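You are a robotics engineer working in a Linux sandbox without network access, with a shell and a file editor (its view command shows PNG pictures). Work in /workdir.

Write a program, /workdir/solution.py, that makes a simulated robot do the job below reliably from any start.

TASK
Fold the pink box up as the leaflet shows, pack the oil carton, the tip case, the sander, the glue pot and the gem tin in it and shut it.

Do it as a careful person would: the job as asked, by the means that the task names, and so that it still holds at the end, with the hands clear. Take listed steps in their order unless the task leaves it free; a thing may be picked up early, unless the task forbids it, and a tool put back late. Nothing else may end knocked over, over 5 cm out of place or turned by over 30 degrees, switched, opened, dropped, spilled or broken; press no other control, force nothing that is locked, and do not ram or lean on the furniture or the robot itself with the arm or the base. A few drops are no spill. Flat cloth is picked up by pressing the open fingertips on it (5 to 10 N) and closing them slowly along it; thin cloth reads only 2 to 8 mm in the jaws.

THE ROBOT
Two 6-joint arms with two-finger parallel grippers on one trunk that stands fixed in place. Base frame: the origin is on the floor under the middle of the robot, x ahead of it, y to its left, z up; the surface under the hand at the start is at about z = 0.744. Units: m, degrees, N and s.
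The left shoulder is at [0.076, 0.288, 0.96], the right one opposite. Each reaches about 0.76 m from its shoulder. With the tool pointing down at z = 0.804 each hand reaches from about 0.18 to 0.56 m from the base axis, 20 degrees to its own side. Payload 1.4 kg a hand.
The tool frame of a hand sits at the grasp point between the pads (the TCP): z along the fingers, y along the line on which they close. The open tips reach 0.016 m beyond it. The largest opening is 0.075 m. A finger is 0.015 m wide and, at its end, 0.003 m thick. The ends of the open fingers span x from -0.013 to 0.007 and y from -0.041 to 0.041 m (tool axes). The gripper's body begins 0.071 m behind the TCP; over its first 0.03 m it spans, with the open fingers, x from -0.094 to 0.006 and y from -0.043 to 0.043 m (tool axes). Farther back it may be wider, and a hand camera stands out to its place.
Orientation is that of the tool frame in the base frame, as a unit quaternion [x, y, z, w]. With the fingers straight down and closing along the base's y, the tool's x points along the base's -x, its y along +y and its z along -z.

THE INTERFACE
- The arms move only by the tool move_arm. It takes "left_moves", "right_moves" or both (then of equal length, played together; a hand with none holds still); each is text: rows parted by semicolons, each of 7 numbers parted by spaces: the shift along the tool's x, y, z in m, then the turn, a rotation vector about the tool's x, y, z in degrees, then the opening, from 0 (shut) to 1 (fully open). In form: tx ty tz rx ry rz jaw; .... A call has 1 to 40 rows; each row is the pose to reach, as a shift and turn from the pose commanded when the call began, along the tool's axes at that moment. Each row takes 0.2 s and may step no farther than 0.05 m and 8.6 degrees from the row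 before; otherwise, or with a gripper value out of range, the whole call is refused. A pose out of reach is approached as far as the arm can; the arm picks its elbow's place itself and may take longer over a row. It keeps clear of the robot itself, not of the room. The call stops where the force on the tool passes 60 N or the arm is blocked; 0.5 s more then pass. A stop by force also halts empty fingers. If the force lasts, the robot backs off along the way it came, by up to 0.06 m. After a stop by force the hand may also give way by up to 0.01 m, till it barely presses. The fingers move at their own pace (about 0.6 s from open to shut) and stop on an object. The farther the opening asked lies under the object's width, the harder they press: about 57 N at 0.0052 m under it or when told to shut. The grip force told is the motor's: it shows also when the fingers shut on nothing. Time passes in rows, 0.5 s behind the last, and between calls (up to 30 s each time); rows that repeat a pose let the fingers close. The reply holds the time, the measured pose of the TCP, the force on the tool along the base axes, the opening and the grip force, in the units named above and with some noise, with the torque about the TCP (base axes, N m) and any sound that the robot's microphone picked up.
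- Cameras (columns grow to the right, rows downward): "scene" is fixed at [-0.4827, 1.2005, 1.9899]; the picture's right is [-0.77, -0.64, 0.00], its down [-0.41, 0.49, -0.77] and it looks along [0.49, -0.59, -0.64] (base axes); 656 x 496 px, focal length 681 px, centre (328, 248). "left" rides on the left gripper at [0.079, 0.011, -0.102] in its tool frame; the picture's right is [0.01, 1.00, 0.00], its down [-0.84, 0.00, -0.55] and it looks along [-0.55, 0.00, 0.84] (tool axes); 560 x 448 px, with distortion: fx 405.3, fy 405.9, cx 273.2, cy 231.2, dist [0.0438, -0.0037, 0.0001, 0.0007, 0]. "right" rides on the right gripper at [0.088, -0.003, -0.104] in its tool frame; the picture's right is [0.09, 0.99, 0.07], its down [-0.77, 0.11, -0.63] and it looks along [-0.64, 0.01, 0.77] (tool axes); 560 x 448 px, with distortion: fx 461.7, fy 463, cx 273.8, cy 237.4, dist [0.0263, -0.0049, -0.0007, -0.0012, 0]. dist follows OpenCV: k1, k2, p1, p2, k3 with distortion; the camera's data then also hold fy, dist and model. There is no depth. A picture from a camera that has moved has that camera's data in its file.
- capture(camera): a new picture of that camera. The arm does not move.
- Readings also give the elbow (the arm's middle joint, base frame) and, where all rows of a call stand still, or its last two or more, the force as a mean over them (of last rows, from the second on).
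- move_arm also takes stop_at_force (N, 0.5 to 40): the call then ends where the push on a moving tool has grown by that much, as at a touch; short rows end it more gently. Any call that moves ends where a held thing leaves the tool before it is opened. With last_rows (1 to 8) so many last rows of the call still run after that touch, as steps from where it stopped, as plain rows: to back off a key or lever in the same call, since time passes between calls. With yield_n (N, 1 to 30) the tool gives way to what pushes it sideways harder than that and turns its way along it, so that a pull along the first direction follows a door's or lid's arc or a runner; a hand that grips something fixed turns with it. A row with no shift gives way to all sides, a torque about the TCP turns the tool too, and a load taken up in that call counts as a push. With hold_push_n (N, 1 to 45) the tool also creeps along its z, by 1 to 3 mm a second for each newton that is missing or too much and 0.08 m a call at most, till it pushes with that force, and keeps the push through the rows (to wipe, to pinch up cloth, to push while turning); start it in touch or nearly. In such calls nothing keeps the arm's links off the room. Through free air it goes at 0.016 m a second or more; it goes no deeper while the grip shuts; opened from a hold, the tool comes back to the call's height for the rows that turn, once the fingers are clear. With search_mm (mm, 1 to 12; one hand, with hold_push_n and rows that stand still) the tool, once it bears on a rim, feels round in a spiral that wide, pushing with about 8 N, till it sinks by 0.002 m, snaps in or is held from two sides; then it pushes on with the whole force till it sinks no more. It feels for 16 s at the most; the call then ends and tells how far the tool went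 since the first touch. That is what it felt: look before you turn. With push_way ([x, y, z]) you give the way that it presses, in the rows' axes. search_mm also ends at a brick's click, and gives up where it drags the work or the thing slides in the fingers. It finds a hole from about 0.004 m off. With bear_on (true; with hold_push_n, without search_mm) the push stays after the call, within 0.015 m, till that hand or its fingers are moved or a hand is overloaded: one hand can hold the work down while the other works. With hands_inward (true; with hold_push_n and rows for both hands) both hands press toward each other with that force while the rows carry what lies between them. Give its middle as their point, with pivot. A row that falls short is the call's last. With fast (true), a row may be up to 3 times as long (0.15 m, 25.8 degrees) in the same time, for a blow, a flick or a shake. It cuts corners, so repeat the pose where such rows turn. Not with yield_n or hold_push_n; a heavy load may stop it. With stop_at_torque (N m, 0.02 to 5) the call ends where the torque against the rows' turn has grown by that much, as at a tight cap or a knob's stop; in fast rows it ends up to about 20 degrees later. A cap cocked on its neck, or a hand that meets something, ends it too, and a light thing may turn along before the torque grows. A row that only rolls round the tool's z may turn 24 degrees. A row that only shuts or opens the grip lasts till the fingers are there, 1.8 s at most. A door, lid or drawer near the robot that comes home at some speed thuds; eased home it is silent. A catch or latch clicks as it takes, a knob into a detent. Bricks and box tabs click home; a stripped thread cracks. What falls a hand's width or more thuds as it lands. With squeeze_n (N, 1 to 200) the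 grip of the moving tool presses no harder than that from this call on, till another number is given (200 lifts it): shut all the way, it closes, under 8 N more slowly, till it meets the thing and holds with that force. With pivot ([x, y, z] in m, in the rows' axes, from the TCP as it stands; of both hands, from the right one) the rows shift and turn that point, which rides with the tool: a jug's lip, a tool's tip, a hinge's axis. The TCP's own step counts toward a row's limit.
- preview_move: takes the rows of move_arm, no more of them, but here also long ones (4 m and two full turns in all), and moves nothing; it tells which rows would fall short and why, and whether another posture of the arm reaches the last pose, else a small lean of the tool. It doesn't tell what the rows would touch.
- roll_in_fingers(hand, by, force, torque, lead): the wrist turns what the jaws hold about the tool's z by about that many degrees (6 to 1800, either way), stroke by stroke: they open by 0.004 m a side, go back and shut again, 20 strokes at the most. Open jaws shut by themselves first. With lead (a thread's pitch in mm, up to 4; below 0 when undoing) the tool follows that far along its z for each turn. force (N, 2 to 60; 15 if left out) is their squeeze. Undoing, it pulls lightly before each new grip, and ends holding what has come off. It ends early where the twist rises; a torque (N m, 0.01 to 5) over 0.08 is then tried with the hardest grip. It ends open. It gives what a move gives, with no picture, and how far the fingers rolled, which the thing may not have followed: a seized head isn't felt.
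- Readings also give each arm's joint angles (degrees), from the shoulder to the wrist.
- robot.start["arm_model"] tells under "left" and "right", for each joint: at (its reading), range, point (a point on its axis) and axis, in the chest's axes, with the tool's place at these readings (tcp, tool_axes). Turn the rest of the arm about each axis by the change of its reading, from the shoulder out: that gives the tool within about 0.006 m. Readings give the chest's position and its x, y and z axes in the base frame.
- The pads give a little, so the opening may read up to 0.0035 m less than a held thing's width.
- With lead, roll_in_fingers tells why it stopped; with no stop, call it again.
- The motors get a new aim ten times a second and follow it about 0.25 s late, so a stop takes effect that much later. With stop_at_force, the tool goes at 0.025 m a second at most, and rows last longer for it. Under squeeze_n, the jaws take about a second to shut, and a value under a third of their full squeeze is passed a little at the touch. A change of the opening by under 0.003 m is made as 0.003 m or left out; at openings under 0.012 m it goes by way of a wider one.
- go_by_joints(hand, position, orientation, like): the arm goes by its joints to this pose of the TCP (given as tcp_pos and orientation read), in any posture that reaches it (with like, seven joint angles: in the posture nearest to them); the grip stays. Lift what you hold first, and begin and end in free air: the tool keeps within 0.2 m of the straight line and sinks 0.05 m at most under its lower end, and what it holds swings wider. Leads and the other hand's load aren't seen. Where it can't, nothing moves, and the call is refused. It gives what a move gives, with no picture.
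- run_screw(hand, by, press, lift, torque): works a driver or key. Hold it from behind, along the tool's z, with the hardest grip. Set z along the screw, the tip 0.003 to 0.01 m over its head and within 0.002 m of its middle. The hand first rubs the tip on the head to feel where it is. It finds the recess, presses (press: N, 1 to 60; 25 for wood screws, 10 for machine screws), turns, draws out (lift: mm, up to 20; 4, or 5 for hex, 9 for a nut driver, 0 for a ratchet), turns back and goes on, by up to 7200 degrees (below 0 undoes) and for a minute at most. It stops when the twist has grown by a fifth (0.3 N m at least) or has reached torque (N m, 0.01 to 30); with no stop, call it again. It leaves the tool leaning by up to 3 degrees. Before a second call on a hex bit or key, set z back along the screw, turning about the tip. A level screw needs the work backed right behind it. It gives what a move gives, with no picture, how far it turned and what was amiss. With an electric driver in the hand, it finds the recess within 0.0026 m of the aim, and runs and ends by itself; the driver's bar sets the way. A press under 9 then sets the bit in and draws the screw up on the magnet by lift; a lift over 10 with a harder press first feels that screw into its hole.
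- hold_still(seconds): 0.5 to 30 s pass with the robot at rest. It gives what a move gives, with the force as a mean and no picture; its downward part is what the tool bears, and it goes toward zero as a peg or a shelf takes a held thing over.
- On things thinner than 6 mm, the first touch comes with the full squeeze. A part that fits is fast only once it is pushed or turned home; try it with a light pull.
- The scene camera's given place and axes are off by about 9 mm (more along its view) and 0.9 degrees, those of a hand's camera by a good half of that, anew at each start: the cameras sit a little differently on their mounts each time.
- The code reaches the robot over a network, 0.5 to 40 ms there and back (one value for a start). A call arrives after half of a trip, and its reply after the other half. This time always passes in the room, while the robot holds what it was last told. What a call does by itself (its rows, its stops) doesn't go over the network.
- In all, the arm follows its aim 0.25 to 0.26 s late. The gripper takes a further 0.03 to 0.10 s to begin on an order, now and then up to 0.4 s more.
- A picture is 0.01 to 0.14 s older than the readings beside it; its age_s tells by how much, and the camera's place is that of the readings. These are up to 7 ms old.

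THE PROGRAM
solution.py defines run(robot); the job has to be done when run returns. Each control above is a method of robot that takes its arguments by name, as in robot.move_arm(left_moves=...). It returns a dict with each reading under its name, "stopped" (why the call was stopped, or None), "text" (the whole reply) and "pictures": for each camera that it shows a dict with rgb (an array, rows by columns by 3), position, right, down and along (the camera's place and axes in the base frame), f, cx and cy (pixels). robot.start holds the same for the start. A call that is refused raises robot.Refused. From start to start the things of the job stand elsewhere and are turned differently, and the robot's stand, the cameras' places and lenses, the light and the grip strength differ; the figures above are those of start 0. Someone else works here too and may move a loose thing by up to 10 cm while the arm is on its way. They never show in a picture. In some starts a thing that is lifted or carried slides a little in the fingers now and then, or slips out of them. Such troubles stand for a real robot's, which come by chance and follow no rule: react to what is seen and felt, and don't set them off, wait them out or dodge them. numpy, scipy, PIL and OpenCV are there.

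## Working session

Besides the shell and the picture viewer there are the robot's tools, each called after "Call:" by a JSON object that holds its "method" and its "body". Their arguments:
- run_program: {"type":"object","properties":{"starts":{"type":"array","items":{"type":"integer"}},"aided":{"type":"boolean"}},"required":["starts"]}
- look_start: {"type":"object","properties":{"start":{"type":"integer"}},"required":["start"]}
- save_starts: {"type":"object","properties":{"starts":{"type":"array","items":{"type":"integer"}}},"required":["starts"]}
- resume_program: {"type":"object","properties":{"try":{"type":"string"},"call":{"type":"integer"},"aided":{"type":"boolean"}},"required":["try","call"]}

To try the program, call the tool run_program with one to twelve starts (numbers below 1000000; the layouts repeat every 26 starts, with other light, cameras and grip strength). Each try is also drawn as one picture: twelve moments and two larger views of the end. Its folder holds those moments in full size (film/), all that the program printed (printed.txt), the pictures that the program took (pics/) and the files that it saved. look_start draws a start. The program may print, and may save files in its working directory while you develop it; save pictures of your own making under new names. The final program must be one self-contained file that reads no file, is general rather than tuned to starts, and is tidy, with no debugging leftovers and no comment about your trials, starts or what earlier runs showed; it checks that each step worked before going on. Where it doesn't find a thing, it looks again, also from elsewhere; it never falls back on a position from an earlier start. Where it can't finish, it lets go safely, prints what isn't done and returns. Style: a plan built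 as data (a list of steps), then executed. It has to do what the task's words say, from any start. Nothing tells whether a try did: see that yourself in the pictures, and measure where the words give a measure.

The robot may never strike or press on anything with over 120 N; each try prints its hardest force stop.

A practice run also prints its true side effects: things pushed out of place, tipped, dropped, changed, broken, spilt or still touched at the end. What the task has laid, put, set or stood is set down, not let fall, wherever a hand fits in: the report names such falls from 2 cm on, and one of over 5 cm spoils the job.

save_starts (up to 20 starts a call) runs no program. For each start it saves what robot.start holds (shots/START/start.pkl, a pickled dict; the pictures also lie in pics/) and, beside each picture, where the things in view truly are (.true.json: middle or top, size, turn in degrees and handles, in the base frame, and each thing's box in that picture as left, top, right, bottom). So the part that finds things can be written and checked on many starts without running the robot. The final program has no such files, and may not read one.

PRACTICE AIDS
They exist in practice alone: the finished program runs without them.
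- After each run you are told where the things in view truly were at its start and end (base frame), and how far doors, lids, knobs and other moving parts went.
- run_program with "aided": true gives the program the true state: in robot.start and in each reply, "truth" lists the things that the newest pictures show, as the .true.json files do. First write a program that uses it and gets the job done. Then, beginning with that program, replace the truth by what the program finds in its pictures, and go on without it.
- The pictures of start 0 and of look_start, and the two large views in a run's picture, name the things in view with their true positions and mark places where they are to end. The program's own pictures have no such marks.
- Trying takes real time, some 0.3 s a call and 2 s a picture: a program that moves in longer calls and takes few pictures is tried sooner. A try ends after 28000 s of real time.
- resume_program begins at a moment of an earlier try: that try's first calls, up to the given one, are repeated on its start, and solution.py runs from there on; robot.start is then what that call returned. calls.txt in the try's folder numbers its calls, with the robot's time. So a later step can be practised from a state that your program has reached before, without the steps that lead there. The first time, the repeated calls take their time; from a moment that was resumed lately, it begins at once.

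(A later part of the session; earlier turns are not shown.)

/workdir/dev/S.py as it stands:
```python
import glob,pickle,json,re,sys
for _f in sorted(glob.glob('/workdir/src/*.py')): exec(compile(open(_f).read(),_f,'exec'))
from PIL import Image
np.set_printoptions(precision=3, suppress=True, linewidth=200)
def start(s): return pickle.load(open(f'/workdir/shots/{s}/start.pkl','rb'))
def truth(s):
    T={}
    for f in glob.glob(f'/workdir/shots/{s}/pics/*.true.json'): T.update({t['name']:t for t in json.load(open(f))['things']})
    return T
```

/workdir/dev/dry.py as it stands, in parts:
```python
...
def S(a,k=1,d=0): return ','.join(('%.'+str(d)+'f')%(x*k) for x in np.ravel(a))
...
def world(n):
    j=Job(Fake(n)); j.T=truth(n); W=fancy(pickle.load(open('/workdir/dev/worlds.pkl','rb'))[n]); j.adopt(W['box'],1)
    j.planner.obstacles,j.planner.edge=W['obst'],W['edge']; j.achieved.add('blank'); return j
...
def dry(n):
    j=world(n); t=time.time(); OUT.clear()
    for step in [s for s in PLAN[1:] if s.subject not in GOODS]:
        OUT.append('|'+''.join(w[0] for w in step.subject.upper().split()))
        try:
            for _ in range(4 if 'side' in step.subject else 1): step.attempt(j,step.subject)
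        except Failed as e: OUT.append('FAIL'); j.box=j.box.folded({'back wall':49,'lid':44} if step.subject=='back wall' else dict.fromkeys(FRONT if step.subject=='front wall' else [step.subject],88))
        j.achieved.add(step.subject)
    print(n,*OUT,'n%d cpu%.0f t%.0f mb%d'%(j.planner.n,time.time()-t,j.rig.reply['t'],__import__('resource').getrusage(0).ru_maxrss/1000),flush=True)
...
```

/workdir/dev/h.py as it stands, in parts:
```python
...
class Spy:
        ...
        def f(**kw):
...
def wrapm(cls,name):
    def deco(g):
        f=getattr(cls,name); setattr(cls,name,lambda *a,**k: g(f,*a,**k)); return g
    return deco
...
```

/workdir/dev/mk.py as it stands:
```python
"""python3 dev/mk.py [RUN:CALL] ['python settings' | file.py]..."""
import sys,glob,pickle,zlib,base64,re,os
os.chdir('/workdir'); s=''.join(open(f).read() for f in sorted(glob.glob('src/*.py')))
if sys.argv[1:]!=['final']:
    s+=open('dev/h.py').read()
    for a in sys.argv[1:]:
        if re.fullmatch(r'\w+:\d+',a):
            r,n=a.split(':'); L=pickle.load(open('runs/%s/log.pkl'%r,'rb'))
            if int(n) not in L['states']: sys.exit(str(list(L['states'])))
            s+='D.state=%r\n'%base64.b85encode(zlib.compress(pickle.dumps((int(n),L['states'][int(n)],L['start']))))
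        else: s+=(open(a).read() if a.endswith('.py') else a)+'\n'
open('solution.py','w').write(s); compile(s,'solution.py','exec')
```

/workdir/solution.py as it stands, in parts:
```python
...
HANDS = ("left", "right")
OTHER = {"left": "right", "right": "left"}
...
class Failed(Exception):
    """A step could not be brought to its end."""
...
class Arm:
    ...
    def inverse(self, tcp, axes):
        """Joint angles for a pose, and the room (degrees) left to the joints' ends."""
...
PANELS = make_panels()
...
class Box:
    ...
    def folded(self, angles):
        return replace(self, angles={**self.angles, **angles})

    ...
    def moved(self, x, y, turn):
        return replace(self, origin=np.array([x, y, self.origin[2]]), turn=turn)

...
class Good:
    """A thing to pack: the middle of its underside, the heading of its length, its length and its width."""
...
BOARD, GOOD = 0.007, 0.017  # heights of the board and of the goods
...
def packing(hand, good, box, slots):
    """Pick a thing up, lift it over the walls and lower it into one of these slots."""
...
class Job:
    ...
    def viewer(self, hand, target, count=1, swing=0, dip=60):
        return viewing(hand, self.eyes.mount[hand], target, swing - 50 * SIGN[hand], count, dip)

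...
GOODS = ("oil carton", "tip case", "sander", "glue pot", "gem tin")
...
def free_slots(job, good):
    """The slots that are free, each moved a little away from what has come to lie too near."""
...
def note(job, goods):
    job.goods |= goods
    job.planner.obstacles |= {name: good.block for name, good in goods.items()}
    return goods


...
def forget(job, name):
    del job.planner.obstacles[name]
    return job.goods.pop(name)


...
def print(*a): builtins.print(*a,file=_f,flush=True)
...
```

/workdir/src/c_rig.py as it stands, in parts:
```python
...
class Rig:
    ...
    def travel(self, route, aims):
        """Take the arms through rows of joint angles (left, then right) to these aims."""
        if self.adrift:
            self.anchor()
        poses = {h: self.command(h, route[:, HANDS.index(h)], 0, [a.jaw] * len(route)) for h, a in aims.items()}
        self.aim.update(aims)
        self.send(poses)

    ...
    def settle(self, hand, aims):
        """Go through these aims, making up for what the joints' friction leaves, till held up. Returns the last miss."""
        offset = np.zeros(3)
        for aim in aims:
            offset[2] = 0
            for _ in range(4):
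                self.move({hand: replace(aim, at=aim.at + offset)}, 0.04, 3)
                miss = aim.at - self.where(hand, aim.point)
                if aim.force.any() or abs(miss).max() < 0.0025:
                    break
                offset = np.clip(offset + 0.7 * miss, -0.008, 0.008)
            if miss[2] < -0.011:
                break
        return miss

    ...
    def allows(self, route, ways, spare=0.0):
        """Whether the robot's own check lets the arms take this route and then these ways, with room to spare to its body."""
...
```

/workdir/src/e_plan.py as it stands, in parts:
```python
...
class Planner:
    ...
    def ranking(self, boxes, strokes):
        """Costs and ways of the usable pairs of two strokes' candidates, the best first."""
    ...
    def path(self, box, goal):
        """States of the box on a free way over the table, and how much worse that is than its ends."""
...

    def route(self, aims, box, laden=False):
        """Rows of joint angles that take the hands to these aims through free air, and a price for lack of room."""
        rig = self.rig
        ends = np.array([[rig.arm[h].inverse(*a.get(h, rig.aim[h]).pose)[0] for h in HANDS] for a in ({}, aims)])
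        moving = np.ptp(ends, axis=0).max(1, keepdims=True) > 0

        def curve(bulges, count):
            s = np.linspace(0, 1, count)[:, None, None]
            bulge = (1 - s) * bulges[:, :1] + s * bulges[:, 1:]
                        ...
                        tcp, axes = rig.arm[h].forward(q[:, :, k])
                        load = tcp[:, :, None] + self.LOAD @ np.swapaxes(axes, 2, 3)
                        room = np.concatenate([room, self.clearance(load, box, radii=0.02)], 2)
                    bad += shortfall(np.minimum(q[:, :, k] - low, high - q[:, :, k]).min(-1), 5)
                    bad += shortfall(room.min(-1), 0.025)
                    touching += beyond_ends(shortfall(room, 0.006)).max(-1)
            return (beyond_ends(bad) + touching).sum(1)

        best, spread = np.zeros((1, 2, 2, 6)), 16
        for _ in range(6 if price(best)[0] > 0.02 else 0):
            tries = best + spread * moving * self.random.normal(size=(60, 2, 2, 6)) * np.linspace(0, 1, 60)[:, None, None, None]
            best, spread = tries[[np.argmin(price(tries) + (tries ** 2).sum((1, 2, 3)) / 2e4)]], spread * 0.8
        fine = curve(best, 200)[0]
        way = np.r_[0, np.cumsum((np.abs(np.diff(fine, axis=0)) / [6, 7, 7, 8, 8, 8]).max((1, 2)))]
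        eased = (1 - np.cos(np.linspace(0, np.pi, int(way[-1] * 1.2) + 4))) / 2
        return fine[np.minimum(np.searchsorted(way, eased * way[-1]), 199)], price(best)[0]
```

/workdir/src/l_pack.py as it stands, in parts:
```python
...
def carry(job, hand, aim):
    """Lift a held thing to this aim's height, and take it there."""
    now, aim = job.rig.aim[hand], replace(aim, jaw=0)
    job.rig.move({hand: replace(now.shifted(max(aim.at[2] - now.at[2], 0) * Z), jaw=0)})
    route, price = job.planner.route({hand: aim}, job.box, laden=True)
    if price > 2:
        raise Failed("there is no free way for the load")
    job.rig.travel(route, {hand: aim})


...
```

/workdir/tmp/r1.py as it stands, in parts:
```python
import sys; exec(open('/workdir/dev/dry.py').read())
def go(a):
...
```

```bash
cd /workdir && ls -l --time-style=full-iso solution.py runs/170_*/log.txt runs/158_*/calls.txt runs/158_start210/solution.py| awk '{print $7,$9}' | sort | cut -c1-8,19- | tr '\n' ';'; echo; for s in 231 211 220; do echo "=== $s"; sed -n '/== oil/,/== lid/p' runs/170_start$s/log.txt | grep -v "^  sight v[0-9]*$" | sed -e :a -e '/\\$/N; s/ *\\\n */ /; ta' | cut -c1-230; done
```

```text
00:00:00 runs/158_start210/calls.txt;00:00:00 runs/158_start211/calls.txt;00:00:00 runs/158_start212/calls.txt;00:00:00 runs/158_start213/calls.txt;00:00:00 runs/158_start214/calls.txt;00:00:00 runs/158_start215/calls.txt;00:00:00 runs/158_start216/calls.txt;00:00:00 runs/158_start217/calls.txt;00:00:00 runs/158_start218/calls.txt;00:00:00 runs/158_start219/calls.txt;00:00:00 runs/158_start230/calls.txt;00:00:00 runs/158_start231/calls.txt;19:37:28 runs/158_start210/solution.py;22:02:43 solution.py;22:39:09 runs/170_start231/log.txt;22:39:11 runs/170_start211/log.txt;22:40:33 runs/170_start220/log.txt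;
=== 231
== oil carton #736 t985 cpu128
  sight v196 gem 5,4,0 glu 7,2,0 oil 5,5,1 tip 5,5,0
  sight v199 gem 5,4,0 glu 7,3,0 oil 5,5,1 tip 4,5,0
  sight v202 oil 3,4,1 tip 3,4,0 san 2,5,0
 > stow #754
  .stand right 1.4,0.8 rej0 2s
  glance v205 0.75 (319,163,-30) d -1,3,3,0.8 
  sight v206 oil 7,4,1 san 6,7,1
oil carton: the oil carton is not where it was
  glance v209 0.76 (320,161,-31) d 0,1,3,0.4 
  look v212 0.85 (319,164,-30) d -1,4,3,0.5 
 > stow #778
  .stand right 1.9,1.1,-,1.5,1.5,0.7 rej0 6s
  glance v215 0.77 (320,163,-30) d 0,3,3,0.7 BW=53/49 LID=36/40
  sight v216 oil 6,6,1 san 4,9,1
    settle 0,0,0 e -1,-0,0 gap 29.4 price 0.0 glance v219 0.80 (319,163,-31) d -1,3,3,0.5 
    gap 29.4 OVER aim -21,28,14 x -0.0,-0.9,-0.3 r 0.82 -2,-2,-0,-0.0 l 0.84 1,0,-0,0.0 held 3,8,-10
    settle 0,0,0 e -3,-5,-3 sight v224 oil -1,4,0 IN -20,32
== tip case #816 t1058 cpu141
 > stow #816
  .stand right 2.5,0.6 rej0 2s
  glance v227 0.77 (320,162,-30) d -0,2,3,0.8 BW=50/49 LID=39/40
  sight v228 gem 10,3,0 tip 5,7,1
    settle 1,-1,0 e -0,-0,2 gap 35.7 price 14.9 price 0.0 OVER aim 242,-93,18 x -0.9,-0.4,-0.2 r 0.00 0,0,0,0.0 l 0.93 -0,0,-0,-0.0 held 0,-6,-7
    settle 0,0,0 e -2,-0,-3 tip case: there is no free way for the load
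  glance v233 0.75 (320,163,-31) d -0,3,3,0.2 LBE=92/? FL=61/67
  look v236 0.86 (319,163,-30) d -1,3,3,0.5 FL=69/67
  sight v239 gem 3,6,0 glu 4,4,0 tip 1,5,1
 > stow #861
  .stand right 2.3,1.2,5.8,4.7,4.1,1.3 rej1 6s
  glance v242 0.95 (320,164,-30) d -0,4,3,0.7 
  sight v243 gem 10,3,0
tip case: the tip case is not to be seen from close by
  glance v246 0.89 (321,164,-30) d 1,4,3,0.8 
  look v249 0.85 (319,164,-31) d -1,4,3,0.4 LW=93/94
  sight v252 gem 3,5,0 glu 4,4,0 tip 1,5,0
 > stow #900
  shift to 320,220 -60
  look v255 0.89 (320,220,-60) d -2,4,3,0.8 
  .stand left 2.4,2.2,5.9,5.9,3.9,2.1,-,3.8,4.8,2.6,-,5.4,1.6,2.1,3.4,2.8,2.6,2.2,4.0,2.4,1.4,2.2,0.2,- rej5 28s
  glance v258 0.84 (320,219,-60) d -2,3,3,0.8 LBE=90/91 LW=90/94 RW=100/96 FL=72/67
  sight v259 gem 9,-6,0 tip 5,1,0
    settle 2,-1,-2 e -2,-0,2 gap 36.6 price 0.0 glance v262 0.83 (320,219,-60) d -2,3,3,0.8 
    gap 36.6 OVER aim 29,49,15 x 0.0,-1.0,-0.2 l 0.69 -1,-3,0,-0.1 r 0.86 -0,-1,0,0.2 held 3,-12,-6
    settle 0,0,0 e -5,2,-3 sight v267 tip -2,5,0 IN 24,34
== sander #997 t1208 cpu183
 > stow #997
  .stand right 1.5,0.5 rej0 2s
  glance v270 0.87 (319,219,-60) d -3,3,3,0.8 LW=93/94 FL=66/67
  sight v271 san 8,7,1
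    settle 0,0,0 e -1,2,2 gap 27.4 price 0.0 glance v274 0.83 (320,220,-60) d -2,4,3,0.8 
    gap 27.4 OVER aim 29,-41,14 x 0.0,-0.9,-0.3 r 0.82 -0,0,-0,0.2 l 0.90 1,0,0,0.0 held 5,-8,-10
    settle 0,0,0 e -3,-3,-3 sight v279 san 1,3,1 IN 35,-50
== glue pot #1029 t1243 cpu187
 > stow #1029
  shift to 300,60 -20
  look v282 0.87 (300,64,-20) d 0,4,3,0.8 LW=96/94 RW=97/96
  .stand right -,-,-,0.1,0.6,-,-,4.9,0.0,-,0.1,-,0.1 rej8 9s
  glance v285 0.79 (300,63,-20) d 0,3,3,1.2 LID=36/?
  sight v286 glu 6,4,0 gem 6,4,0
    settle 0,0,0 e -1,-0,-1 gap 34.7 price 0.0 glance v289 0.84 (300,63,-20) d -0,3,3,1.0 BW=47/47
    gap 34.7 OVER aim -21,-62,10 x 0.0,-1.0,0.0 r 0.84 -1,0,0,-0.1 l 0.98 -0,-0,0,-0.0 held -1,-6,-1
    settle 0,0,0 e -2,-2,-3 sight v294 glu 3,2,0 IN -20,-68
== gem tin #1085 t1305 cpu198
 > stow #1085
  .stand right -,0.1 rej0 1s
  glance v297 0.81 (300,63,-20) d -0,3,3,1.3 
  sight v298 gem 6,4,0
    settle 0,0,0 e -2,0,-1 gap 31.7 price 0.0 glance v301 0.83 (300,63,-20) d -0,3,3,1.0 
    gap 31.7 OVER aim -21,-27,10 x 0.0,-1.0,0.0 r 0.78 -1,1,-0,-0.1 l 0.90 0,-1,0,0.1 held -0,-6,-2
    settle 0,0,0 e -3,-1,-4 sight v306 gem 2,2,0 IN -22,-33
== lid #1115 t1340 cpu200
=== 211
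== oil carton #652 t909 cpu103
  sight v187 glu 2,-0,0 san 2,1,-0
  sight v190 glu 4,1,0 gem 4,0,0 oil 2,2,-0 tip 3,2,1
 > stow #664
  .stand right 5.9,0.6 rej1 2s
  glance v193 0.76 (367,121,-18) d 3,1,1,-0.3 LID=38/41
  sight v194 oil 1,4,0 tip 4,2,1
    settle 0,0,0 e -0,1,1 gap 29.4 price 0.0 glance v197 0.78 (365,121,-18) d 1,1,1,-0.4 
    gap 29.4 OVER aim -21,28,14 x 0.0,-0.9,-0.3 r 0.83 -2,-0,-0,-0.4 l 0.79 2,0,-0,0.2 held -1,7,-5
    settle 0,0,0 e -2,-4,-3 sight v202 oil 4,2,-0 IN -19,32 glu 5,1,0
== tip case #697 t955 cpu108
 > stow #697
  .stand right -,0.8 rej0 1s
  glance v205 0.75 (365,121,-19) d 1,1,1,-0.8 
  sight v206 glu 5,1,0 tip 4,2,0 san 6,0,0
    settle -0,-0,-8 e 1,1,15 tip case: the fingers do not get down beside the tip case
  glance v209 0.72 (366,120,-19) d 2,-0,1,-0.6 RW=97/94
  look v212 0.82 (365,122,-18) d 1,2,1,-0.3 RW=94/94
  sight v215 glu 2,1,0 tip -0,1,0 san 2,1,0
 > stow #731
  .stand right 5.3,1.2,-,4.6,-,4.9 rej0 4s
  glance v218 0.72 (366,123,-18) d 2,3,1,-0.5 
  sight v219 glu 5,0,0 tip 3,2,-0 san 6,-1,0
    settle 0,0,0 e 0,-1,1 gap 36.7 !! 750 stopped in row 6 (right hand): the held thing left the tool; the commanded pose is now the measured one
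    price 0.0 glance v222 0.79 (365,122,-18) d 1,2,0,-0.5 RBE=89/92 RW=97/94
    gap 0.0 tip case: the tip case has slipped out
  glance v225 0.79 (366,122,-18) d 2,2,0,-0.5 BW=49/49 LID=42/41
  look v228 0.84 (366,121,-18) d 2,1,0,-0.4 RW=94/94
  sight v231 glu 2,-1,0 tip 1,-1,-0 san 3,-1,-0
 > stow #780
  shift to 320,60 30
  look v234 0.85 (318,56,30) d 1,0,0,0.2 
  .stand left -,2.8,-,5.3,-,3.8,5.5,2.1,-,3.7,-,3.6,3.3,2.1,3.5,2.8,-,5.6,1.7,2.1,0.9,3.3,-,3.5 rej0 20s
  glance v237 0.88 (317,57,30) d 0,1,0,0.3 
  sight v238 san 7,-7,-0
tip case: the tip case is not to be seen from close by
  glance v241 0.83 (318,57,30) d 1,1,-0,0.3 
  look v244 0.83 (318,57,30) d 1,1,-0,0.2 
  sight v247 glu 2,-1,0 tip 1,-1,-0 san 3,-1,0
 > stow #860
  .stand left 1.7,3.3,-,4.9,-,4.0,5.9,1.9,-,3.1,-,4.1,3.1,1.9,4.3,2.5,2.5,1.9 rej1 14s
  glance v250 0.85 (318,56,30) d 1,0,-0,0.2 LBE=91/? BW=46/48
  sight v251 san 8,-8,-0
    settle 1,1,-2 e -1,-1,2 gap 37.0 price 0.0 glance v254 0.80 (317,57,30) d 0,1,-0,0.2 LID=44/41 RW=91/94
    gap 36.7 OVER aim 29,-29,14 x 0.0,0.9,-0.3 l 0.70 1,1,0,0.3 r 0.87 1,-0,-0,-0.0 held -3,-14,-3
    settle 0,0,0 e -5,4,-3 sight v259 tip 1,1,1 IN 26,-38
== sander #918 t1125 cpu154
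 > stow #918
  shift to 400,80 -50
  look v262 0.91 (398,83,-49) d 3,2,-0,0.7 BW=43/? FL=59/65
  .stand right -,1.6,-,1.2,-,1.0,-,0.9,-,1.0,-,0.9,4.6,0.6,-,0.3,0.0,-,0.8,-,0.8 rej0 12s
  glance v265 0.88 (397,82,-49) d 2,1,-0,0.5 RBE=92/92 BW=47/48 LID=41/40
  sight v266 gem 5,-0,0 san 5,0,0
    settle 1,2,0 e 1,1,0 gap 23.5 price 15.2 price 0.0 OVER aim 195,-129,18 x -1.0,-0.1,-0.2 r 0.40 -0,0,-0,-0.1 l 0.86 -0,-0,0,0.1 held -4,-4,3
    settle 0,0,0 e -2,-1,-2 sander: there is no free way for the load
  glance v271 0.79 (398,82,-49) d 3,1,-0,0.5 FL=65/65
  look v274 0.86 (397,83,-50) d 2,2,-0,0.3 
  sight v277 glu 3,-2,0 san 3,-1,0
 > stow #991
  shift to 320,60 -60
  look v280 0.86 (322,63,-61) d 1,1,-0,-0.5 RW=95/94
  .stand right -,1.7,-,2.1,-,1.6,3.9,1.8,-,1.1,-,1.7,4.2,1.7,-,1.8,0.3,4.0,-,5.4,0.1,-,0.9,5.8 rej8 18s
  glance v283 0.86 (323,63,-60) d 2,1,-0,-0.2 
  sight v284 glu 4,-1,0 san 3,1,0
    settle 0,0,0 e -0,-2,-0 gap 23.5 price 0.0 glance v287 0.90 (323,63,-60) d 2,1,-0,-0.1 LW=90/94
    gap 23.5 OVER aim 29,37,10 x 0.0,-1.0,0.0 r 0.81 1,0,-0,-0.1 l 0.91 -1,2,-0,0.2 held -1,-4,2
    settle 0,0,0 e -2,-1,-4 sight v292 san 4,1,-0 IN 30,36
== glue pot #1070 t1262 cpu189
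 > stow #1070
  .stand right -,0.3 rej3 4s
  glance v295 0.73 (322,63,-60) d 1,1,-0,-0.2 BW=41/44
  sight v296 gem 5,-1,0 glu 5,-2,0
    settle 0,0,0 e -0,-1,-1 gap 30.9 price 0.0 glance v299 0.81 (323,64,-60) d 2,2,-0,-0.2 
    gap 30.9 OVER aim -23,-27,10 x 0.0,-1.0,0.0 r 0.98 -1,-0,-0,0.0 l 0.87 1,-0,0,-0.0 held 0,-4,1
    settle 0,0,0 e -2,-1,-2 sight v304 glu 3,1,0 IN -21,-30
== gem tin #1104 t1304 cpu195
 > stow #1104
  .stand right 2.4,0.4 rej0 1s
  glance v307 0.72 (322,63,-60) d 1,1,-0,-0.2 
  sight v308 gem 4,-0,0
    settle 2,1,0 e 1,-0,-1 gap 33.8 price 0.0 glance v311 0.83 (322,64,-60) d 1,2,-0,0.0 LBE=94/? BW=43/44 LID=37/38
    gap 33.8 OVER aim -23,-68,11 x 0.0,-1.0,0.2 r 0.80 -1,0,-0,0.1 l 0.86 1,0,0,-0.1 held -0,-4,0
    settle 0,0,0 e -1,-0,-3 sight v316 gem 5,0,0 IN -21,-70
== lid #1137 t1337 cpu197
=== 220
== oil carton #692 t907 cpu103
  sight v190 glu -7,-7,0 gem -7,-8,0 oil -7,-8,-0 tip -10,-9,-1 san -8,-8,-0
 > stow #698
  .stand right -,0.3 rej0 1s
  glance v193 0.82 (430,104,-17) d -7,-3,-0,-0.0 RBE=93/? BW=38/?
  sight v194 oil -6,-4,-1 tip -6,-5,-1
    settle 0,0,0 e -1,-1,0 gap 31.1 price 0.0 glance v197 0.80 (429,105,-17) d -8,-2,-0,-0.2 LBE=91/91 RBE=90/93 BW=38/35 LID=35/38
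    gap 31.1 OVER aim 29,-41,13 x 0.0,-1.0,-0.2 r 0.83 1,1,-0,0.0 l 0.72 -1,1,0,0.3 held 4,5,-7
    settle 0,0,0 e -4,-3,-4 sight v202 oil -5,-5,0 IN 26,-45
== tip case #729 t946 cpu106
 > stow #729
  .stand right -,0.6 rej0 1s
  glance v205 0.84 (429,105,-17) d -6,-3,-0,-0.2 RBE=93/93 LW=97/?
  sight v206 glu -11,-2,0 gem -10,-2,0 tip -7,-7,-0
    settle 0,0,0 e -1,0,0 gap 35.4 price 0.0 glance v209 0.80 (427,105,-18) d -8,-3,-0,-0.6 LW=93/?
    gap 35.4 OVER aim -21,28,14 x 0.0,-0.9,-0.3 r 0.79 -1,-0,-0,-0.3 l 0.66 -2,3,0,1.0 held 5,20,-7
    settle 0,0,0 e -2,-2,-2 sight v214 tip -5,-4,-1 IN -23,40
== sander #759 t983 cpu109
 > stow #759
  .stand right -,0.8 rej0 0s
  glance v217 0.83 (426,106,-17) d -7,-3,-0,-0.2 
  sight v218 gem -6,-10,0 glu -7,-8,0 san -7,-8,-1
    settle 0,0,0 e -1,-1,0 gap 25.9 price 0.0 glance v221 0.81 (426,105,-17) d -7,-4,-0,-0.5 
    gap 25.9 OVER aim 29,25,12 x -0.0,-0.9,-0.5 r 0.80 -0,-2,-0,-0.9 l 0.73 -1,2,0,0.3 held 3,15,-2
    settle 0,0,0 e -3,-2,-0 sight v226 san -7,-1,-0 IN 27,34
== glue pot #789 t1018 cpu111
 > stow #789
  .stand right -,0.1 rej7 5s
  glance v229 0.80 (428,106,-17) d -7,-4,-0,-0.2 
  sight v230 gem -7,-8,0 glu -8,-7,0
    settle 0,0,0 e -1,-1,-0 gap 34.8 price 0.0 glance v233 0.80 (427,108,-18) d -8,-2,-0,-0.8 RBE=90/93 BW=34/34 LID=38/37
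    gap 34.8 OVER aim -21,-62,11 x 0.0,-1.0,-0.2 r 0.84 -1,0,-0,0.2 l 0.61 -1,1,0,-0.2 held 5,2,-1
    settle 0,0,0 e -3,-2,-3 sight v238 glu -5,-3,0 IN -21,-67
== gem tin #826 t1057 cpu118
 > stow #826
  .stand right -,0.1 rej0 1s
  glance v241 0.87 (429,105,-17) d -6,-5,-0,-0.2 
  sight v242 gem -7,-9,0
    settle 0,0,0 e -2,-1,-0 gap 31.1 price 0.0 glance v245 0.81 (427,106,-17) d -8,-4,-1,-0.4 
    gap 31.1 OVER aim -21,-21,12 x 0.0,-0.9,-0.3 r 0.88 -1,-1,-0,-0.2 l 0.80 1,-0,-0,0.1 held 6,0,-3
    settle 0,0,0 e -4,-2,-4 sight v250 gem -4,-3,0 IN -21,-28
== lid #856 t1092 cpu120
```

Call:
{"method": "save_starts", "body": {"starts": [210]}}

```text
shots/210: start.pkl, pics/000_scene.true.json, pics/000_right.true.json, pics/000_left.true.json
```

```bash
cd /workdir && python3 dev/mk.py final && cp solution.py tmp/final_170.py && cp -r src tmp/src_170
cat > tmp/r2.py <<'E'
import sys; exec(open('/workdir/dev/dry.py').read())
import inspect,textwrap
src=open('/workdir/src/e_plan.py').read(); src=textwrap.dedent(src[src.index('    def route('):])
def variant(*p):
    s=src
    for a,b in p: assert a in s; s=s.replace(a,b)
    d={}; exec(s,globals(),d); return d['route']
V=[variant(),variant(('2, 2, 6)), 16','2, 2, 6)), 32'),('range(6 if','range(9 if'))]
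def go(a):
    n,pose,k,h=a
    j=world(n%26); T=truth(n)
    j.box=j.box.folded({**dict.fromkeys(PANELS,90),'floor':0,'back wall':48,'lid':40,'flap':65}); j.achieved.add('front wall')
    j.planner.obstacles['board'].high[2]=BOARD
    G={k:Good(np.r_[T[k]['centre'][:2],j.planner.table+BOARD],T[k]['yaw'] if T[k]['size'][0]!=T[k]['size'][1] else 0,*T[k]['size'][:2]) for k in GOODS if k in T}
    note(j,G); g=G[k]
    j.box=j.box.moved(*pose); out=[]
    R=list(islice(j.planner.ranking([j.box]*8,[packing(h,g,j.box,free_slots(j,g)),j.viewer(OTHER[h],j.box.origin,8)]),3)); forget(j,k)
    for c,w in R:
        j.rig.aim={x:replace(w[x][4],jaw=0 if x==h else 1) for x in HANDS}; A=j.rig.arm[h]
        p=[v(j.planner,{h:replace(w[h][5],jaw=0)},j.box,1)[1] for v in V for _ in range(2)]
        out.append('%.1f[%s] dq %s\n'%(c,S(p,1,1),S(A.inverse(*w[h][5].pose)[0]-A.inverse(*w[h][4].pose)[0])))
    print(n,k,'\n',*out,flush=True)
import multiprocessing as mp; mp.Pool(2).map(go,[(211,(.397,.082,-49),'sander','right'),(231,(.32,.163,-30),'tip case','right'),(16,(.38,.16,-50),'sander','left')],1)
E
time python3 tmp/r2.py
```

```text
231 tip case 
 0.3[0.0,0.0,0.0,0.0] dq 26,-3,7,-10,-5,-41
 0.4[11.5,15.2,0.0,0.0] dq 26,5,-7,0,-7,-40
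 0.4[0.0,0.0,0.0,0.0] dq 22,-2,4,-12,-12,-43

211 sander 
 0.2[0.0,0.0,0.0,0.0] dq 27,25,-41,16,-0,-57
 0.3[0.0,16.6,0.0,0.0] dq 27,19,-32,8,3,-57
 0.3[0.0,0.0,0.0,0.0] dq 28,28,-47,20,-0,-56

16 sander 
 0.8[29.5,28.7,5.3,2.4] dq -39,-36,62,-21,-9,-3
 0.9[3.0,12.3,5.9,3.0] dq -34,-39,66,-27,0,1
 1.1[21.4,29.7,0.4,0.7] dq -35,-40,68,-28,-0,-0

real	0m13.959s
user	0m18.801s
sys	0m1.166s
```

```bash
cd /workdir && python3 - <<'E'
import sys; sys.path.insert(0,'dev'); from ed import *
sub('e','''        best, spread = np.zeros((1, 2, 2, 6)), 16
        for _ in range(6 if price(best)[0] > 0.02 else 0):
''','''        best, spreads = np.zeros((1, 2, 2, 6)), np.geomspace(36, 5, 10) if laden else np.geomspace(16, 5, 6)
        for spread in spreads if price(best)[0] > 0.02 else ():
''')
sub('e','''            best, spread = tries[[np.argmin(price(tries) + (tries ** 2).sum((1, 2, 3)) / 2e4)]], spread * 0.8''',
'''            best = tries[[np.argmin(price(tries) + (tries ** 2).sum((1, 2, 3)) / 2e4)]]''')
sub('l','''    route, price = job.planner.route({hand: aim}, job.box, laden=True)
    if price > 2:
        raise Failed("there is no free way for the load")
    job.rig.travel(route, {hand: aim})
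''','''    for _ in range(4):
        route, price = job.planner.route({hand: aim}, job.box, laden=True)
        if price < 2 and job.rig.allows(route, {hand: [aim]}):
            return job.rig.travel(route, {hand: aim})
    raise Failed("there is no free way for the load")
''')
E
cat >> dev/h.py <<'E'
@wrapm(Planner,'route')
def _(f,p,*a,**k):
    r=f(p,*a,**k)
    if k: print('    price %.1f'%r[1],'\\')
    return r
E
timeout 100 python3 dev/dry.py 13 | cut -c1-400; python3 dev/mk.py ''; ls -t tmp/*.py | head -12
```

```text
tmp/r2.py
tmp/final_170.py
tmp/d169.py
tmp/r1.py
tmp/final_158.py
tmp/p9.py
tmp/final_154.py
tmp/p7.py
tmp/p8.py
tmp/fl.py
tmp/q1.py
tmp/p6.py
```

Call:
{"method": "run_program", "body": {"starts": [221,222,223,224,225,246,226,227,228,229,232,233]}}

```text
start 221: the program ran to its end; ended at 1620 s after 1631 calls; force stops 0; side effects: none; picture: runs/172_start221/film.png
truly, at the start (base frame, m): pink box middle [0.435, 0.23, 0.75], turned -12.0 degrees; oil carton middle [0.592, -0.161, 0.766], turned 64.0 degrees; pink box inside top [0.435, 0.232, 0.751], turned -12.0 degrees; tip case middle [0.533, -0.151, 0.765], turned 48.0 degrees; sander middle [0.501, -0.097, 0.766], turned 57.0 degrees; glue pot middle [0.429, -0.122, 0.766], turned -1.0 degrees; gem tin middle [0.426, -0.069, 0.766], turned 41.0 degrees; pink box left front ear middle [0.296, 0.154, 0.75], turned to -0.0 degrees (shut 90.0, open 0.0); pink box front wall middle [0.415, 0.132, 0.75], turned to -0.0 degrees (shut 90.0, open 0.0); pink box wall top middle [0.409, 0.105, 0.75], turned to -0.0 degrees (shut 90.0, open 0.0); pink box left side middle [0.317, 0.255, 0.75], turned to -0.0 degrees (shut 90.0, open 0.0); pink box inner wall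 middle [0.404, 0.079, 0.75], turned to -0.0 degrees (shut 90.0, open 0.0); pink box left back ear middle [0.337, 0.353, 0.75], turned to 0.0 degrees (shut 90.0, open 0.0); pink box back wall middle [0.455, 0.329, 0.75], turned to -0.0 degrees (shut 90.0, open 0.0); pink box right front ear middle [0.533, 0.106, 0.75], turned to -0.0 degrees (shut 90.0, open 0.0); pink box right side middle [0.553, 0.206, 0.75], turned to 0.0 degrees (shut 90.0, open 0.0)
truly, at the end (base frame, m): pink box middle [0.408, 0.156, 0.75], turned -108.0 degrees; oil carton middle [0.421, 0.103, 0.76], turned 73.0 degrees; pink box inside top [0.41, 0.155, 0.751], turned -108.0 degrees; tip case middle [0.495, -0.235, 0.765], turned 112.0 degrees; sander middle [0.445, 0.18, 0.76], turned 74.0 degrees; glue pot middle [0.38, 0.135, 0.759], turned 68.0 degrees; gem tin middle [0.366, 0.096, 0.76], turned 113.0 degrees; pink box lid flap middle [0.503, 0.125, 0.936], turned to 65.1 degrees (shut 90.0, open 0.0); pink box right lid wing middle [0.472, 0.041, 0.86], turned to 94.4 degrees (shut 90.0, open 0.0); pink box right side middle [0.379, 0.064, 0.774], turned to 89.9 degrees (shut 90.0, open 0.0); pink box lid middle [0.516, 0.121, 0.856], turned to 40.9 degrees (shut 90.0, open 0.0); pink box wall top middle [0.338, 0.178, 0.798], turned to 87.2 degrees (shut 90.0, open 0.0); pink box right back ear middle [0.456, 0.068, 0.774], turned to 91.3 degrees (shut 90.0, open 0.0); pink box left lid wing middle [0.527, 0.213, 0.86], turned to 94.3 degrees (shut 90.0, open 0.0); pink box inner wall middle [0.342, 0.177, 0.775], turned to 91.9 degrees (shut 90.0, open 0.0); pink box front wall middle [0.335, 0.179, 0.774], turned to 89.4 degrees (shut 90.0, open 0.0)
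truly, parts that move: pink box left front ear turns from 90 (shut) to 0 (open) degrees: -0 at the start, -22.7 to 172 on the way, 89.6 at the end; pink box front wall turns from 90 (shut) to 0 (open) degrees: -0 at the start, -0.5 to 91.3 on the way, 89.4 at the end; pink box wall top turns from 90 (shut) to 0 (open) degrees: -0 at the start, -0 to 98.4 on the way, 87.2 at the end; pink box left side turns from 90 (shut) to 0 (open) degrees: -0 at the start, -0 to 144.3 on the way, 90.4 at the end; pink box inner wall turns from 90 (shut) to 0 (open) degrees: -0 at the start, -0 to 120.4 on the way, 91.9 at the end; pink box left back ear turns from 90 (shut) to 0 (open) degrees: 0 at the start, -22.7 to 172 on the way, 91.7 at the end; pink box back wall turns from 90 (shut) to 0 (open) degrees: -0 at the start, -0.9 to 64.7 on the way, 46 at the end; pink box right front ear turns from 90 (shut) to 0 (open) degrees: -0 at the start, -21.1 to 172 on the way, 89.6 at the end

start 222: the program ran to its end; ended at 1438 s after 1523 calls; force stops 0; side effects: none; picture: runs/172_start222/film.png
truly, at the start (base frame, m): pink box middle [0.344, 0.039, 0.741], turned -70.0 degrees; oil carton middle [0.525, -0.221, 0.758], turned 98.0 degrees; pink box inside top [0.346, 0.039, 0.742], turned -70.0 degrees; tip case middle [0.445, -0.227, 0.756], turned 77.0 degrees; sander middle [0.388, -0.248, 0.757], turned 76.0 degrees; glue pot middle [0.331, -0.256, 0.756], turned 170.0 degrees; gem tin middle [0.293, -0.224, 0.757], turned -115.0 degrees; pink box front wall middle [0.249, 0.004, 0.741], turned to -0.0 degrees (shut 90.0, open 0.0); pink box wall top middle [0.224, -0.005, 0.741], turned to -0.0 degrees (shut 90.0, open 0.0); pink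 box left front ear middle [0.206, 0.116, 0.741], turned to -0.0 degrees (shut 90.0, open 0.0); pink box left side middle [0.302, 0.152, 0.741], turned to 0.0 degrees (shut 90.0, open 0.0); pink box inner wall middle [0.199, -0.015, 0.741], turned to -0.0 degrees (shut 90.0, open 0.0); pink box back wall middle [0.439, 0.074, 0.741], turned to -0.0 degrees (shut 90.0, open 0.0); pink box right front ear middle [0.29, -0.11, 0.741], turned to -0.0 degrees (shut 90.0, open 0.0); pink box right side middle [0.386, -0.074, 0.741], turned to 0.0 degrees (shut 90.0, open 0.0); kit goods board middle [0.398, -0.236, 0.744], turned -93.0 degrees
truly, at the end (base frame, m): pink box middle [0.37, 0.102, 0.741], turned -109.0 degrees; oil carton middle [0.36, 0.139, 0.752], turned 70.0 degrees; pink box inside top [0.372, 0.101, 0.742], turned -109.0 degrees; tip case middle [0.379, 0.047, 0.75], turned -110.0 degrees; sander middle [0.669, 0.055, 0.748], turned 60.0 degrees; glue pot middle [0.326, 0.046, 0.751], turned -40.0 degrees; gem tin middle [0.339, 0.079, 0.759], turned -43.0 degrees; pink box lid flap middle [0.447, 0.074, 0.927], turned to 67.9 degrees (shut 90.0, open 0.0); pink box right lid wing middle [0.421, -0.013, 0.851], turned to 93.3 degrees (shut 90.0, open 0.0); pink box lid middle [0.468, 0.067, 0.849], turned to 43.9 degrees (shut 90.0, open 0.0); pink box wall top middle [0.301, 0.126, 0.789], turned to 86.8 degrees (shut 90.0, open 0.0); pink box left lid wing middle [0.481, 0.158, 0.851], turned to 94.3 degrees (shut 90.0, open 0.0); pink box right side middle [0.338, 0.011, 0.765], turned to 90.1 degrees (shut 90.0, open 0.0); pink box right back ear middle [0.415, 0.012, 0.765], turned to 92.1 degrees (shut 90.0, open 0.0); pink box inner wall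 middle [0.304, 0.125, 0.766], turned to 92.4 degrees (shut 90.0, open 0.0); pink box front wall middle [0.298, 0.127, 0.765], turned to 89.4 degrees (shut 90.0, open 0.0)
truly, parts that move: pink box front wall turns from 90 (shut) to 0 (open) degrees: -0 at the start, -0.1 to 91.2 on the way, 89.4 at the end; pink box wall top turns from 90 (shut) to 0 (open) degrees: -0 at the start, -0.1 to 97.2 on the way, 86.8 at the end; pink box left front ear turns from 90 (shut) to 0 (open) degrees: -0 at the start, -18.1 to 172 on the way, 89.6 at the end; pink box left side turns from 90 (shut) to 0 (open) degrees: 0 at the start, 0 to 142.6 on the way, 90.3 at the end; pink box inner wall turns from 90 (shut) to 0 (open) degrees: -0 at the start, -0 to 119.3 on the way, 92.4 at the end; pink box back wall turns from 90 (shut) to 0 (open) degrees: -0 at the start, -1.1 to 90.6 on the way, 49.2 at the end; pink box right front ear turns from 90 (shut) to 0 (open) degrees: -0 at the start, -22.3 to 172 on the way, 89.6 at the end; pink box right side turns from 90 (shut) to 0 (open) degrees: 0 at the start, 0 to 144.2 on the way, 90.1 at the end

start 223: the program ran to its end; ended at 1381 s after 1014 calls; force stops 0; side effects: none; picture: runs/172_start223/film.png
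truly, at the start (base frame, m): pink box middle [0.407, 0.054, 0.741], turned -92.0 degrees; oil carton middle [0.534, -0.373, 0.757], turned 80.0 degrees; pink box inside top [0.409, 0.054, 0.742], turned -92.0 degrees; tip case middle [0.472, -0.321, 0.756], turned 96.0 degrees; sander middle [0.426, -0.288, 0.757], turned 80.0 degrees; glue pot middle [0.368, -0.253, 0.757], turned 171.0 degrees; gem tin middle [0.367, -0.18, 0.758], turned -13.0 degrees; pink box wall top middle [0.279, 0.059, 0.741], turned to -0.0 degrees (shut 90.0, open 0.0); pink box inner wall middle [0.252, 0.06, 0.741], turned to 0.0 degrees (shut 90.0, open 0.0); pink box front wall middle [0.307, 0.058, 0.741], turned to -0.0 degrees (shut 90.0, open 0.0); kit goods board middle [0.444, -0.285, 0.744], turned -131.0 degrees; pink box right front ear middle [0.301, -0.063, 0.741], turned to -0.0 degrees (shut 90.0, open 0.0); pink box left front ear middle [0.309, 0.178, 0.741], turned to -0.0 degrees (shut 90.0, open 0.0); pink box right side middle [0.403, -0.067, 0.741], turned to 0.0 degrees (shut 90.0, open 0.0); pink box left side middle [0.412, 0.175, 0.741], turned to 0.0 degrees (shut 90.0, open 0.0); pink box back wall middle [0.508, 0.05, 0.741], turned to -0.0 degrees (shut 90.0, open 0.0)
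truly, at the end (base frame, m): pink box middle [0.363, 0.102, 0.741], turned -21.0 degrees; pink box wall top middle [0.337, 0.033, 0.789], turned to 84.8 degrees (shut 90.0, open 0.0); pink box lid middle [0.365, 0.108, 0.789], turned to 92.0 degrees (shut 90.0, open 0.0); pink box lid flap middle [0.34, 0.04, 0.771], turned to 87.5 degrees (shut 90.0, open 0.0); pink box left back ear middle [0.323, 0.195, 0.765], turned to 89.5 degrees (shut 90.0, open 0.0); pink box inner wall middle [0.338, 0.036, 0.766], turned to 94.3 degrees (shut 90.0, open 0.0); pink box front wall middle [0.336, 0.03, 0.765], turned to 89.4 degrees (shut 90.0, open 0.0); pink box left lid wing middle [0.278, 0.137, 0.771], turned to 91.6 degrees (shut 90.0, open 0.0); pink box back wall middle [0.39, 0.174, 0.765], turned to 87.3 degrees (shut 90.0, open 0.0); pink box left side middle [0.272, 0.136, 0.765], turned to 89.4 degrees (shut 90.0, open 0.0); pink box right lid wing middle [0.449, 0.073, 0.771], turned to 95.0 degrees (shut 90.0, open 0.0); pink box right side middle [0.453, 0.068, 0.765], turned to 90.5 degrees (shut 90.0, open 0.0); leaflet middle [0.646, 0.432, 0.872], turned -87.0 degrees; kit goods board middle [0.444, -0.285, 0.744], turned -131.0 degrees
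truly, parts that move: pink box wall top turns from 90 (shut) to 0 (open) degrees: -0 at the start, -0 to 90.1 on the way, 84.8 at the end; pink box inner wall turns from 90 (shut) to 0 (open) degrees: 0 at the start, 0 to 120.9 on the way, 94.3 at the end; pink box front wall turns from 90 (shut) to 0 (open) degrees: -0 at the start, -1.1 to 91.3 on the way, 89.4 at the end; pink box right front ear turns from 90 (shut) to 0 (open) degrees: -0 at the start, -21.8 to 172 on the way, 89.6 at the end; pink box left front ear turns from 90 (shut) to 0 (open) degrees: -0 at the start, -23.5 to 172 on the way, 89.6 at the end; pink box right side turns from 90 (shut) to 0 (open) degrees: 0 at the start, 0 to 144 on the way, 90.5 at the end; pink box left side turns from 90 (shut) to 0 (open) degrees: 0 at the start, 0 to 144.6 on the way, 89.4 at the end; pink box back wall turns from 90 (shut) to 0 (open) degrees: -0 at the start, -0.9 to 90.7 on the way, 87.3 at the end

start 224: the program ran to its end; ended at 1396 s after 979 calls; force stops 0; side effects: none; picture: runs/172_start224/film.png
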